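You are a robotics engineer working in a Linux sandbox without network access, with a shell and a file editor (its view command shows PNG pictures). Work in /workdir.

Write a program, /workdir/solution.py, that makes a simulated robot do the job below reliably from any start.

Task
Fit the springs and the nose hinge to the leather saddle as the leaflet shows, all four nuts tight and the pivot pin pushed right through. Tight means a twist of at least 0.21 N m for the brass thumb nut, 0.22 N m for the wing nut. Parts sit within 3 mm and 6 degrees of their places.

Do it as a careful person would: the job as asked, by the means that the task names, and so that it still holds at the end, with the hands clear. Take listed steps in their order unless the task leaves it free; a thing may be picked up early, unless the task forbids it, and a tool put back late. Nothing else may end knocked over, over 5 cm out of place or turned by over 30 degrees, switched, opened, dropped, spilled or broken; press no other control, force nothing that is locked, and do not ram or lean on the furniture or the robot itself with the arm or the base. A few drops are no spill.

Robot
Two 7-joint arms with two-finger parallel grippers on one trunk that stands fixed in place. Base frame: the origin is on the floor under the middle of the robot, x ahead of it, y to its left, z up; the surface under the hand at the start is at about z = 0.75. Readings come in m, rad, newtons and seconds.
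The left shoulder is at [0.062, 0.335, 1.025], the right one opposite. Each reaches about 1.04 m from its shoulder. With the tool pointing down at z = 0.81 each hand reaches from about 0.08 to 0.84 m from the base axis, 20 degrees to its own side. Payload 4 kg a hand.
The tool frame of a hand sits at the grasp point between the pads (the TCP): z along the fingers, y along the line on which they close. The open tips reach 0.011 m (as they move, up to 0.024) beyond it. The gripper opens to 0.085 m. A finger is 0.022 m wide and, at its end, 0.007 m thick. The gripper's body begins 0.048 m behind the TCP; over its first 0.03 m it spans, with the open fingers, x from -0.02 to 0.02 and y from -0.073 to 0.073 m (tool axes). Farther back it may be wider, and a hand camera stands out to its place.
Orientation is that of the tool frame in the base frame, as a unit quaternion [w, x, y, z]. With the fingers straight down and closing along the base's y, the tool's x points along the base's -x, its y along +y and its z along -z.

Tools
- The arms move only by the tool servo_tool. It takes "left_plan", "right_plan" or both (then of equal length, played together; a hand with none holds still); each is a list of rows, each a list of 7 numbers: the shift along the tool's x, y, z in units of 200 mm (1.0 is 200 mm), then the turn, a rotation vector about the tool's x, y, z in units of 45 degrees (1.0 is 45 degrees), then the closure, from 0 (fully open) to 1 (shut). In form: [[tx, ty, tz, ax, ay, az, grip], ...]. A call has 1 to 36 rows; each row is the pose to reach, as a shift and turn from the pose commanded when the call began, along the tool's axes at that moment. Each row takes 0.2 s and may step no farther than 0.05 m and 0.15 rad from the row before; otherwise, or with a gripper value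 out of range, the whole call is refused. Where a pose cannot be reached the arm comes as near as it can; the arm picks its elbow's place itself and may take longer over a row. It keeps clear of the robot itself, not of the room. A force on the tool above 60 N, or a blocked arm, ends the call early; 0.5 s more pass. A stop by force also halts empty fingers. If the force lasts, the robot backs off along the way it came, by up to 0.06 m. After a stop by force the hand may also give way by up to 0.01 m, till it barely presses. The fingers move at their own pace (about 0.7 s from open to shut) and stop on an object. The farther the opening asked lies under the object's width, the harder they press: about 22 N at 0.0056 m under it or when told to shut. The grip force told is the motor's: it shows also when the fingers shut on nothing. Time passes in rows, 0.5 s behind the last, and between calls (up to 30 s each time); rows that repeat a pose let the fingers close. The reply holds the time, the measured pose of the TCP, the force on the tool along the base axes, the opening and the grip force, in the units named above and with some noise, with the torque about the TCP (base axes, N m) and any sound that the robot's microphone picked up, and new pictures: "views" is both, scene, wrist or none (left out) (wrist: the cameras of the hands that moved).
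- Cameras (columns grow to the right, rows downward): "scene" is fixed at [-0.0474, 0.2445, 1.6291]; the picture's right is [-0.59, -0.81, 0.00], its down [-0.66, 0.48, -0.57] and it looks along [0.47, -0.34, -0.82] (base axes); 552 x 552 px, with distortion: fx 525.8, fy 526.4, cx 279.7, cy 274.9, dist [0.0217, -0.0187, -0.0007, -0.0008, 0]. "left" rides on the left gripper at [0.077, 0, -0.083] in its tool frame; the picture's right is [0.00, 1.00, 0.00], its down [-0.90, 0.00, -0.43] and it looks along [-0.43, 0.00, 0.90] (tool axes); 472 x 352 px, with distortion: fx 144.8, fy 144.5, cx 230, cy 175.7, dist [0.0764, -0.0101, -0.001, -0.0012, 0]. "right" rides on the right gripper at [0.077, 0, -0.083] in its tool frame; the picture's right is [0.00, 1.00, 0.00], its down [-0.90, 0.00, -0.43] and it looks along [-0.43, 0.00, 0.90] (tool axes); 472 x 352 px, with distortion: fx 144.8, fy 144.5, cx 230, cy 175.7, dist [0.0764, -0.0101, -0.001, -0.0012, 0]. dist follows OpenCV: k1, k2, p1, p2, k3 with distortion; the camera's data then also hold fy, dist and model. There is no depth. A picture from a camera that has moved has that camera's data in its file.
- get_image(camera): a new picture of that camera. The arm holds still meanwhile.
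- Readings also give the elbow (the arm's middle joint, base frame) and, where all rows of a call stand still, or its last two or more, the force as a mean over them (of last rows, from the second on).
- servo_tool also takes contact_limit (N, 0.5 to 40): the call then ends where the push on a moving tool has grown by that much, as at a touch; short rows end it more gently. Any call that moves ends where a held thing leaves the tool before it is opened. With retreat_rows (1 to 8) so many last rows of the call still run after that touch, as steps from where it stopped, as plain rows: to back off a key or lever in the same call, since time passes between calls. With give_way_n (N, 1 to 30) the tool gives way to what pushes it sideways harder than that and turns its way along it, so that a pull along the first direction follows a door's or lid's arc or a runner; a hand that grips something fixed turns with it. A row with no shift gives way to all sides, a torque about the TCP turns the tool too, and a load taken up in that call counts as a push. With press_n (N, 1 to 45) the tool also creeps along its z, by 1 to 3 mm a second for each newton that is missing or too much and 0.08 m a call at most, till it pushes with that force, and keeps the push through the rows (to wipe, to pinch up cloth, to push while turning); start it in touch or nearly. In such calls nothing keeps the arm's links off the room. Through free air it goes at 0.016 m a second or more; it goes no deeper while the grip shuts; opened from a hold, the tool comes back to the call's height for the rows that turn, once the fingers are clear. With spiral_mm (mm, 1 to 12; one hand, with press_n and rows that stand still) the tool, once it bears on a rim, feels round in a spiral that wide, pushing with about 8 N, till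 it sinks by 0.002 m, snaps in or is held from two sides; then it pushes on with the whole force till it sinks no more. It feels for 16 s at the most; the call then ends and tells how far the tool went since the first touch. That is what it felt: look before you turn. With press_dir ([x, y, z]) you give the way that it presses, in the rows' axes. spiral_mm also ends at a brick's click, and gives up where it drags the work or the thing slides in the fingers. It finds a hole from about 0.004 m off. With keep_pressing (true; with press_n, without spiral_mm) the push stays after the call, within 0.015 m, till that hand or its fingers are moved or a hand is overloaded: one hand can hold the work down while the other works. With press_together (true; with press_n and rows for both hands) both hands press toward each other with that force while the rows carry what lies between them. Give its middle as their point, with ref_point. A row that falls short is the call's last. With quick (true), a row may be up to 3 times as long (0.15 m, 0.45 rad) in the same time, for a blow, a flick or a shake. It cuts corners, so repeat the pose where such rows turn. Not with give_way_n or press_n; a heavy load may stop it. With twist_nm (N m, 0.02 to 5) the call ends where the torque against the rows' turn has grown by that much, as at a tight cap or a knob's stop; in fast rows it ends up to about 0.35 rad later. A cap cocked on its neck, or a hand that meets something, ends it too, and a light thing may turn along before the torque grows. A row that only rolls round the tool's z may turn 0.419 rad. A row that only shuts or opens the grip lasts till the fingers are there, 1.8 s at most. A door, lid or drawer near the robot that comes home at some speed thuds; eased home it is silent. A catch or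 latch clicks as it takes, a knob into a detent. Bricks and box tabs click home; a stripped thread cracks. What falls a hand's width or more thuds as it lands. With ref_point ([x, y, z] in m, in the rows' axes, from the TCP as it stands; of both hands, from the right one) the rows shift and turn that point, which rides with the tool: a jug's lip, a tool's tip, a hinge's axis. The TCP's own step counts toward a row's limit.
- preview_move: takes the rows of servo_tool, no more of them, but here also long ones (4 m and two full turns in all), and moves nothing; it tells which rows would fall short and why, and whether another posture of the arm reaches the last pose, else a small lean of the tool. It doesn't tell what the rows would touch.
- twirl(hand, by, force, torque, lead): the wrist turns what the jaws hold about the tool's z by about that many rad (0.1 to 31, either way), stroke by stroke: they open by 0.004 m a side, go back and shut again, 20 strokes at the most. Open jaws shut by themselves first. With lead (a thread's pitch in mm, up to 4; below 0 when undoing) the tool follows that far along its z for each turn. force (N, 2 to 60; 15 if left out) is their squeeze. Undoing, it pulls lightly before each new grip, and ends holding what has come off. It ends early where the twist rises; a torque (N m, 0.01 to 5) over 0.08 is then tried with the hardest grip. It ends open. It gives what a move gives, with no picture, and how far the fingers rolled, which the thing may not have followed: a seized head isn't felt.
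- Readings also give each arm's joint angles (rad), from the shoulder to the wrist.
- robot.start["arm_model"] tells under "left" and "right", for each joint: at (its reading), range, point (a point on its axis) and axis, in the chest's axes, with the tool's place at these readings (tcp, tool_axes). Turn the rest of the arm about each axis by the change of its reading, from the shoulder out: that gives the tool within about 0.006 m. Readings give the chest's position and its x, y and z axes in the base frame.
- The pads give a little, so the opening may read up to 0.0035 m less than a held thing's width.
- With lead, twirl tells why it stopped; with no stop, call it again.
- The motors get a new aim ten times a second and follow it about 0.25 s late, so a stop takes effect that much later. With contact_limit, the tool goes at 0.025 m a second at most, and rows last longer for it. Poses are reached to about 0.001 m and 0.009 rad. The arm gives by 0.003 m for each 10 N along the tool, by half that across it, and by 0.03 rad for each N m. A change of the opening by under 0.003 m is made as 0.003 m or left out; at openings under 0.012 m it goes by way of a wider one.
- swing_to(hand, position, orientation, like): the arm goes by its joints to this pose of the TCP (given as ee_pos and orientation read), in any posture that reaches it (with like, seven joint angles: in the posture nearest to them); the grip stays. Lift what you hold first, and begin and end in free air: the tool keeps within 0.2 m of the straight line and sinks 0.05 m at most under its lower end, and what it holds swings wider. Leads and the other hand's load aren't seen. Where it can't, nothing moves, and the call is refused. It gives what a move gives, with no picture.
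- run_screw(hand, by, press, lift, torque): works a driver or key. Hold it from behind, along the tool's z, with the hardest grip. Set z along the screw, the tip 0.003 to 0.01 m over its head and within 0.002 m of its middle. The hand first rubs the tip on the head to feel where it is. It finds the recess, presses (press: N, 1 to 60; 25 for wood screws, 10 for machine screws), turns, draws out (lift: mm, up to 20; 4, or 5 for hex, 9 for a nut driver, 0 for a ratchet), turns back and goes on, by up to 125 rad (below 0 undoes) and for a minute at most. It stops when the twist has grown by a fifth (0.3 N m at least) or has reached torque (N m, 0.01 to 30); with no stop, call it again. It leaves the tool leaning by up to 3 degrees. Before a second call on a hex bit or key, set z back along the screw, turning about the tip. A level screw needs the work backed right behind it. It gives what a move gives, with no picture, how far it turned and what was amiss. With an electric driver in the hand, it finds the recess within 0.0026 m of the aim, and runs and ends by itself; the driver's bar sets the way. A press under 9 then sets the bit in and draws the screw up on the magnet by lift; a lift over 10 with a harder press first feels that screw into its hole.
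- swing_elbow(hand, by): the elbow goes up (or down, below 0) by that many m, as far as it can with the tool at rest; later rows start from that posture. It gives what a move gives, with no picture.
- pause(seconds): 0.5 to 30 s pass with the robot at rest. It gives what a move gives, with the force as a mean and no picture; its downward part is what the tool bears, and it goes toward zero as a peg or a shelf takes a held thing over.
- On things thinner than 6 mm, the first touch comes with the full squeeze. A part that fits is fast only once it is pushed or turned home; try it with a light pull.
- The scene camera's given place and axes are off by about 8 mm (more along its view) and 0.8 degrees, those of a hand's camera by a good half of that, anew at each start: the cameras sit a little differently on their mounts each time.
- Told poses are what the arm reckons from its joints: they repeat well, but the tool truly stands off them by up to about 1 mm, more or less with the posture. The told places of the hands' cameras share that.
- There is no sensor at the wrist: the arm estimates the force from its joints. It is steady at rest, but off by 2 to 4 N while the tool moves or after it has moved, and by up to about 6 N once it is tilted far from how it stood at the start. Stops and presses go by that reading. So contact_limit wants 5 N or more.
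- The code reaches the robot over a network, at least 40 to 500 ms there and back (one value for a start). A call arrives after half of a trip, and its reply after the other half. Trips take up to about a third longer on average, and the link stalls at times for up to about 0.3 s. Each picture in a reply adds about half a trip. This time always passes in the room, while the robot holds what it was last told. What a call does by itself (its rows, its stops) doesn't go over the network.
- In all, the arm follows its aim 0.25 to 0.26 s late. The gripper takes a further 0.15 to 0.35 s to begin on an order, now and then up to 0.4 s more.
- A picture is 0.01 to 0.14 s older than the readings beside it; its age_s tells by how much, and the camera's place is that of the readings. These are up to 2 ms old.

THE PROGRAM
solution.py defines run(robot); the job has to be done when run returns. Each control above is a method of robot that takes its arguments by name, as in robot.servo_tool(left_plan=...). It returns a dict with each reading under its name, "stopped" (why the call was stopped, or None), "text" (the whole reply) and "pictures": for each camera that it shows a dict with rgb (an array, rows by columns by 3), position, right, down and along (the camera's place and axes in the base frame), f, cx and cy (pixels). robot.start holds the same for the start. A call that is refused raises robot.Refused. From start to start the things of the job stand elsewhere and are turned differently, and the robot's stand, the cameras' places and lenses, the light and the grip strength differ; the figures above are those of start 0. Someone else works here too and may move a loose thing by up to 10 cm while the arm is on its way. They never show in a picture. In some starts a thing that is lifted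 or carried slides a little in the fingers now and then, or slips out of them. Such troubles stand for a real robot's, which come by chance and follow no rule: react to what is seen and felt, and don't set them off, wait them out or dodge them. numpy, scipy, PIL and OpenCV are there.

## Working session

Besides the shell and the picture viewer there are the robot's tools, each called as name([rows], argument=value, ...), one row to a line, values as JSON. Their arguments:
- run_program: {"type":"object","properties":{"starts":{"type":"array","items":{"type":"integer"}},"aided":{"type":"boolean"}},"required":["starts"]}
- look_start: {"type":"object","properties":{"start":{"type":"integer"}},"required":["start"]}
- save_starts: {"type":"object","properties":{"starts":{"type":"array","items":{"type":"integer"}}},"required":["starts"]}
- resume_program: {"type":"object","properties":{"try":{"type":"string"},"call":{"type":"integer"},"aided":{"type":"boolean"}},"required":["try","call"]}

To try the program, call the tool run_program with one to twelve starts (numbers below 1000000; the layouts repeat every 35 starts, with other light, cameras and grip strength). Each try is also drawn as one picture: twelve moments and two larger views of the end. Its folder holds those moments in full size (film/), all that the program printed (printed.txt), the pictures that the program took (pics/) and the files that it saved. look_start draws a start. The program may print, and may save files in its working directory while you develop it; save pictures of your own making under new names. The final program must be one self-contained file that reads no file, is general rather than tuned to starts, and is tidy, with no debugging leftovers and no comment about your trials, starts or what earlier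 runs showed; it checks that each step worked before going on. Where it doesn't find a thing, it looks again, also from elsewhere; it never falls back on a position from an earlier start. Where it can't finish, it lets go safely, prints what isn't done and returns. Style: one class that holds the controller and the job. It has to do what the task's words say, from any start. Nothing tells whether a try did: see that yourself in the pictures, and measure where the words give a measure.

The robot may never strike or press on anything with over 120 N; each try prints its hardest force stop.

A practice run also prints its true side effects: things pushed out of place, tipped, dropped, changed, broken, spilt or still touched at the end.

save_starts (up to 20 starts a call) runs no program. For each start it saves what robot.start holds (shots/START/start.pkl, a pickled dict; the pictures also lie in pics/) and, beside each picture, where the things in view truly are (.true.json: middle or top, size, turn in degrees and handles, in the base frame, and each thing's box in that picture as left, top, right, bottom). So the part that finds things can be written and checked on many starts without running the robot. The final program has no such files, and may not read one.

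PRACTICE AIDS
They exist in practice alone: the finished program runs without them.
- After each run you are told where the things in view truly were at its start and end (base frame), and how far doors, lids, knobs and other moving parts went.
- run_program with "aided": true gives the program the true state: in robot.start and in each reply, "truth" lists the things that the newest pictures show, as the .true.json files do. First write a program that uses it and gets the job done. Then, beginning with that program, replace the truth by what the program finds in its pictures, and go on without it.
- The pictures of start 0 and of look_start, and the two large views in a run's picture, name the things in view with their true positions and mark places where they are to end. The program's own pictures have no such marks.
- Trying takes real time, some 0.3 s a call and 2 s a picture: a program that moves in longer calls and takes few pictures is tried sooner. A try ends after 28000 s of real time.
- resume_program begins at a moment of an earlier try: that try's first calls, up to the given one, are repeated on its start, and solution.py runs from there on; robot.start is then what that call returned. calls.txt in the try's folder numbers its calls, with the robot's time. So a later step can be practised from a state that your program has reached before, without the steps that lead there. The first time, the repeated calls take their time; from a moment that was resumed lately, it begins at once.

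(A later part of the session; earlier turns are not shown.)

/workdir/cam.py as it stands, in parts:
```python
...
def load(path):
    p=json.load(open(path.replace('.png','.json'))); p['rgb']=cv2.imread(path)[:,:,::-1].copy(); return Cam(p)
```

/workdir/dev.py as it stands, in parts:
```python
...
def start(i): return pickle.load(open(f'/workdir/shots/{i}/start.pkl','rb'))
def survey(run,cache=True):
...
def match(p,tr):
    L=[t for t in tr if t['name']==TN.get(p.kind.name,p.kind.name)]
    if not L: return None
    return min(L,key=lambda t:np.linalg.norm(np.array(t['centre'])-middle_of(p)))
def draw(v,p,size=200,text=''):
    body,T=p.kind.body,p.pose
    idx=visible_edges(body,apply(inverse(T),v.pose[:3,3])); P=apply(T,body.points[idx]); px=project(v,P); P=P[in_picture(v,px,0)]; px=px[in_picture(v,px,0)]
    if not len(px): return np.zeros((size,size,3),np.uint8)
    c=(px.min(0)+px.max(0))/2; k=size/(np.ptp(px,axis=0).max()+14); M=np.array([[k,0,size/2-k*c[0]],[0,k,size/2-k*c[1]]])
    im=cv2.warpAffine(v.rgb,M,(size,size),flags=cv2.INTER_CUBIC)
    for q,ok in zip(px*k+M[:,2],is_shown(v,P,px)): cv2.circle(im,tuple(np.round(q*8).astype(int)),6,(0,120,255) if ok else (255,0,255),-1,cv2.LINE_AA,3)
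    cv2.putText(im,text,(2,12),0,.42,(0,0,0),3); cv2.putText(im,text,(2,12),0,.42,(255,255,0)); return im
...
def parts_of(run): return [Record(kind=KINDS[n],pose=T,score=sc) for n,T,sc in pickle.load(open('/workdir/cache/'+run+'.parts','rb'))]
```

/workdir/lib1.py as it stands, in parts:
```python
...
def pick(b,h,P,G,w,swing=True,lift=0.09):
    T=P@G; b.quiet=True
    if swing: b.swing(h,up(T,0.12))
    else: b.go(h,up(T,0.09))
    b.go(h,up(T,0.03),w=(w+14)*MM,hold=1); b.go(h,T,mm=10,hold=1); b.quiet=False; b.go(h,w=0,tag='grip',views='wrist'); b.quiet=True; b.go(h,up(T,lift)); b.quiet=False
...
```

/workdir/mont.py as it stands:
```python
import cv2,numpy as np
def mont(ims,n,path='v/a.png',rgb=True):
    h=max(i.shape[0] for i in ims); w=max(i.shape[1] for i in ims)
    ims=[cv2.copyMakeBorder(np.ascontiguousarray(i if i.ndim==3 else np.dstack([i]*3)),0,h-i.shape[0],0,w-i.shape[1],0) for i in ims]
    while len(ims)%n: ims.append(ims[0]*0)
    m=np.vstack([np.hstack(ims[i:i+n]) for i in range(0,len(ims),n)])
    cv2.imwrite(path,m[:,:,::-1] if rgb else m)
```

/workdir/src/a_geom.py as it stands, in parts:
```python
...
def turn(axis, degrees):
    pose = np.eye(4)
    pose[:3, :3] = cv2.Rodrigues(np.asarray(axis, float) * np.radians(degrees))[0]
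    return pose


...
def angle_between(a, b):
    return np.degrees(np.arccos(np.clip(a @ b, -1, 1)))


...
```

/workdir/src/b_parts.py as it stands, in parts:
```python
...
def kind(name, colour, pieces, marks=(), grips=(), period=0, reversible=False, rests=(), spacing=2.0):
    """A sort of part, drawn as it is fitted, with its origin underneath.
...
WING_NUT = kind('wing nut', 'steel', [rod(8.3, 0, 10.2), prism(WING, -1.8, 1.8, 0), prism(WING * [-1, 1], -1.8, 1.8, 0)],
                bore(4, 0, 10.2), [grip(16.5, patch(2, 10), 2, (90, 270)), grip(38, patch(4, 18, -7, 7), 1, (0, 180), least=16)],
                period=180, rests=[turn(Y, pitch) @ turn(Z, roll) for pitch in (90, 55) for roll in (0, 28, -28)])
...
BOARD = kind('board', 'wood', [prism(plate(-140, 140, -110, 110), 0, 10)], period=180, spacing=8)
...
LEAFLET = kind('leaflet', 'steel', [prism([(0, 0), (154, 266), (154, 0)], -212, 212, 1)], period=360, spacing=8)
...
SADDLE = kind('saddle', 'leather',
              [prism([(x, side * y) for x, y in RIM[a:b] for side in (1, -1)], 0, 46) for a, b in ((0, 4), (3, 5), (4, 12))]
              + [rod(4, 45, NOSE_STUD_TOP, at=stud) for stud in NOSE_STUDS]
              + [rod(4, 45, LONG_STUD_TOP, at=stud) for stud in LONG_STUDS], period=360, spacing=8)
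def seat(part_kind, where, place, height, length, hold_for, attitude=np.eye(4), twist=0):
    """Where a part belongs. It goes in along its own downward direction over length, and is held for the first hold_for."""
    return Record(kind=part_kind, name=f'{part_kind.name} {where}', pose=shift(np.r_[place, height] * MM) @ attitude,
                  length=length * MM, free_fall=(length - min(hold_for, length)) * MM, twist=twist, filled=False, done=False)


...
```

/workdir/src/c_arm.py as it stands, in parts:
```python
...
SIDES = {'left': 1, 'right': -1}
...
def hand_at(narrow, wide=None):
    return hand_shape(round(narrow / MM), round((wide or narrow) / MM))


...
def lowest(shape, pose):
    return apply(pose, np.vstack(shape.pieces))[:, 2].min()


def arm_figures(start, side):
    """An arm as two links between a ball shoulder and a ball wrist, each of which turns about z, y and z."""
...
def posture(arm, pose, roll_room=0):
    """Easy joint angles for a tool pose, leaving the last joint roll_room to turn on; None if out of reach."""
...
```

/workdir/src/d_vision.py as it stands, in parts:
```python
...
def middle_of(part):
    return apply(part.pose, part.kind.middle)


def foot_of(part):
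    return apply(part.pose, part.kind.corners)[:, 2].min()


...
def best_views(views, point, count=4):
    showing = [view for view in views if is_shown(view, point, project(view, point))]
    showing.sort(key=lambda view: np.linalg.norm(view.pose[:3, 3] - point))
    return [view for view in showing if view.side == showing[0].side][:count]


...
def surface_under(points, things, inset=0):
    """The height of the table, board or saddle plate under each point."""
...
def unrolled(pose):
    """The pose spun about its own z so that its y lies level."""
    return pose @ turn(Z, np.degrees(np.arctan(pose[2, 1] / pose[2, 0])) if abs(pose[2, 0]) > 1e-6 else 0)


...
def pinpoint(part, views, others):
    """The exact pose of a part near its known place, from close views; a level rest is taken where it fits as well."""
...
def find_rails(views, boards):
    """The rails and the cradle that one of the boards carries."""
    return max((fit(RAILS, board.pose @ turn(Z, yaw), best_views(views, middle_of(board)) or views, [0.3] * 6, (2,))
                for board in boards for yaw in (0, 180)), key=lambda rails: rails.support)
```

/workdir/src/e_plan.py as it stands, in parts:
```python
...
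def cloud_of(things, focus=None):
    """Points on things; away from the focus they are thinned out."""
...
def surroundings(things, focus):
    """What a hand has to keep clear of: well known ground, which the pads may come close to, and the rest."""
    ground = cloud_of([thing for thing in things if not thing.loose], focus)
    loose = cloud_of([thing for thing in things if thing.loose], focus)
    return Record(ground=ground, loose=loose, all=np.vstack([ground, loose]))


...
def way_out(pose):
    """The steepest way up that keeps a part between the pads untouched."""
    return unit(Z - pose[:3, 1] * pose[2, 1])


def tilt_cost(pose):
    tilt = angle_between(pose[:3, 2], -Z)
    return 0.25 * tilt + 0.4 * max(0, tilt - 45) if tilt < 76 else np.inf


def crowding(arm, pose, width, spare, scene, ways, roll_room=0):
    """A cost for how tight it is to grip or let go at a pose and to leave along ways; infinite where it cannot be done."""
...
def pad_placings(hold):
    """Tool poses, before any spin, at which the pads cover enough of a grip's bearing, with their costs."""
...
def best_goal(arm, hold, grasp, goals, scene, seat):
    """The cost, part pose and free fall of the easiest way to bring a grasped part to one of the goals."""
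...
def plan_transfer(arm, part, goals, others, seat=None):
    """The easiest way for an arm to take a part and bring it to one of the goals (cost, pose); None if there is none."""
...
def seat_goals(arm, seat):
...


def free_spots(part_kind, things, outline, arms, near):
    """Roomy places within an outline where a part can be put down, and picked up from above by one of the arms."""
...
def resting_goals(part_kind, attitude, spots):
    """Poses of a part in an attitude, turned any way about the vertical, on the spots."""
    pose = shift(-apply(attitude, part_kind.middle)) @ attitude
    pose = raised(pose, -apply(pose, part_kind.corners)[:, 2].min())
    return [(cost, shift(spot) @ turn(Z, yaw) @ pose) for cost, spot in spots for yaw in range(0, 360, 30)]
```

```bash
cd /workdir && python3 - <<'E'
s=open('src/e_plan.py').read()
s=s.replace("""    return [(0, arm.saddle @ seat.pose @ turn(Z, spin)) for spin in range(0, 360, seat.kind.period or 15)]""",
"""    period = 15 if seat.twist else seat.kind.period or 15
    return [(0, arm.saddle @ seat.pose @ turn(Z, spin)) for spin in range(0, 360, period)]""")
open('src/e_plan.py','w').write(s)
E
cat > /tmp/d2.py <<'E'
import sys; sys.path.insert(0,'/workdir')
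from dev import *
run=sys.argv[1]
vs,cal,tr=survey(run); s=start(int(run.split('start')[1]))
arms=[arm_figures(s,h) for h in SIDES]
for a in arms: a.saddle=cal[a.side][1]; a.view=[v for v in vs if v.side==a.side][0]
things=parts_of(run); things.append(find_rails(vs,[t for t in things if t.kind is BOARD])); things.append(Record(kind=SADDLE,pose=cal['right'][1]))
for t in things: t.loose=bool(t.kind.grips) or t.kind is LEAFLET
outline=cv2.convexHull(np.float32(cloud_of(things)[1:,:2]))[:,0]
ims=[]
for part in [t for t in things if t.kind is WING_NUT]:
    bv=best_views(vs,middle_of(part))
    part.pose=pinpoint(part,bv,things).pose; others=[t for t in things if t is not part]
    print(part.pose,foot_of(part)*1e3,surface_under(middle_of(part)[None],others),match(part,tr))
    ims+=[draw(v,part) for v in bv]
    spots=free_spots(part.kind,others,outline,arms,middle_of(part)); print(len(spots))
    for a in arms:
        p=plan_transfer(a,part,resting_goals(part.kind,np.eye(4),spots),others)
        print(a.side,p and (p.cost,p.hold.width,angle_between(p.pick[:3,2],-Z),angle_between((p.goal@p.grasp)[:3,2],-Z)))
mont(ims,4)
E
python3 /tmp/d2.py 026_start0
```

```text
[[ 0.    0.24 -0.97  0.39]
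 [-0.   -0.97 -0.24 -0.4 ]
 [-1.    0.    0.    0.77]
 [ 0.    0.    0.    1.  ]] 759.9999864128838 [0.75] None
8
left None
right None
[[-0.    0.05 -1.    0.44]
 [-0.   -1.   -0.05 -0.38]
 [-1.    0.    0.    0.77]
 [ 0.    0.    0.    1.  ]] 759.999996944625 [0.76] None
8
left None
right None
```

```bash
cd /workdir && cat >> /tmp/d2.py <<'E'
hold=WING_NUT.grips[1]; arm=arms[1]; here=surroundings(others,middle_of(part)); there=surroundings(others,None); goals=resting_goals(part.kind,np.eye(4),spots); n=0
for placing,cost in pad_placings(hold):
    for spin in hold.spins:
        grasp=turn(Z,spin)@placing; pick=unrolled(part.pose)@grasp
        if pick[2,2]<-.24 and lowest(hand_at(hold.width).pads,pick)>.76 and tilt_cost(grasp)<99:
            c=crowding(arm,pick,hold.least,hold.width-hold.least+.007,here,[.035*way_out(pick)])
            n+=1
            if n%3==0: print(round(angle_between(pick[:3,2],-Z)),round(angle_between(grasp[:3,2],-Z)),spin,round(cost),round(lowest(hand_at(hold.least).pads,pick)*1e3-760,1),posture(arm,pick) is not None,round(c,1),best_goal(arm,hold,grasp,goals,there,None)[0] if c<99 else '')
E
python3 /tmp/d2.py 026_start0 | tail -n +15 | head -40
```

```text
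20 70 0 4 -1.2 False inf 
40 50 0 11 -0.7 False inf 
60 30 0 8 -0.5 False inf 
70 20 0 10 1.9 False inf 
70 20 180 14 -0.1 False inf 
70 20 180 14 2.3 False inf 
60 30 180 8 -0.5 False inf 
30 60 180 14 -0.9 False inf 
20 70 180 9 -0.0 False inf 
```

```bash
cd /workdir
for r in 023 024 025; do grep -v '^$' runs/${r}_start0/printed.txt | grep -i -E "twirl|twist|roll" | cut -c1-420 | head -6; done; python3 - <<'E'
import pickle
s=pickle.load(open('/workdir/shots/0/start.pkl','rb')); print(list(s.keys()))
E
grep -h -o "stopped[^']*" runs/0*/printed.txt | sed 's/[0-9.]\+/N/g' | sort | uniq -c | sort -rn | cut -c1-250 | head
```

```text
997.1 ['fingers rolled: 0.297', 'strokes: 2', 'stopped: the twist at the wrist rose to the torque asked for'] 0.0 [-36.0]
1011.1 ['fingers rolled: 0.017', 'strokes: 2', 'stopped: the twist at the wrist rose to the torque asked for'] 0.1 [-37.0]
1020.8 ['fingers rolled: 1.501', 'strokes: 2'] 0.1 [-38.0]
['stopped', 'text', 'clock', 'left_ee_pos', 'left_orientation', 'left_contact_force', 'left_moment', 'left_grip_width', 'left_gripper_force', 'left_joint angles', 'left_elbow', 'right_ee_pos', 'right_orientation', 'right_contact_force', 'right_moment', 'right_grip_width', 'right_gripper_force', 'right_joint angles', 'right_elbow', 'chest position', 'chest axes', 'pictures', 'arm_model']
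     40 stopped in row N (right hand): TOUCH
     34 stopped in row N (left hand): TOUCH
     12 stopped in row N (right hand): the force on the tool changed by as much as was asked; the commanded pose now lies on the row
      7 stopped
      3 stopped in row N (right hand): the torque grew by the amount asked; the commanded pose is now the measured one
      2 stopped: the twist at the wrist rose to the torque asked for
      2 stopped: the grip shut on nothing
      2 stopped in row N (right hand): the torque grew by the amount asked; the commanded pose is now the measured one twist -N N [-N, -N, N] []
      2 stopped in row N (right hand): the force on the tool passed its limit at N N (the readings are from after the stop); the commanded pose is now the measured one
      1 stopped in row N (right hand): the torque grew by the amount asked; the commanded pose is now the measured one twist N N [-N, N, N] []
```

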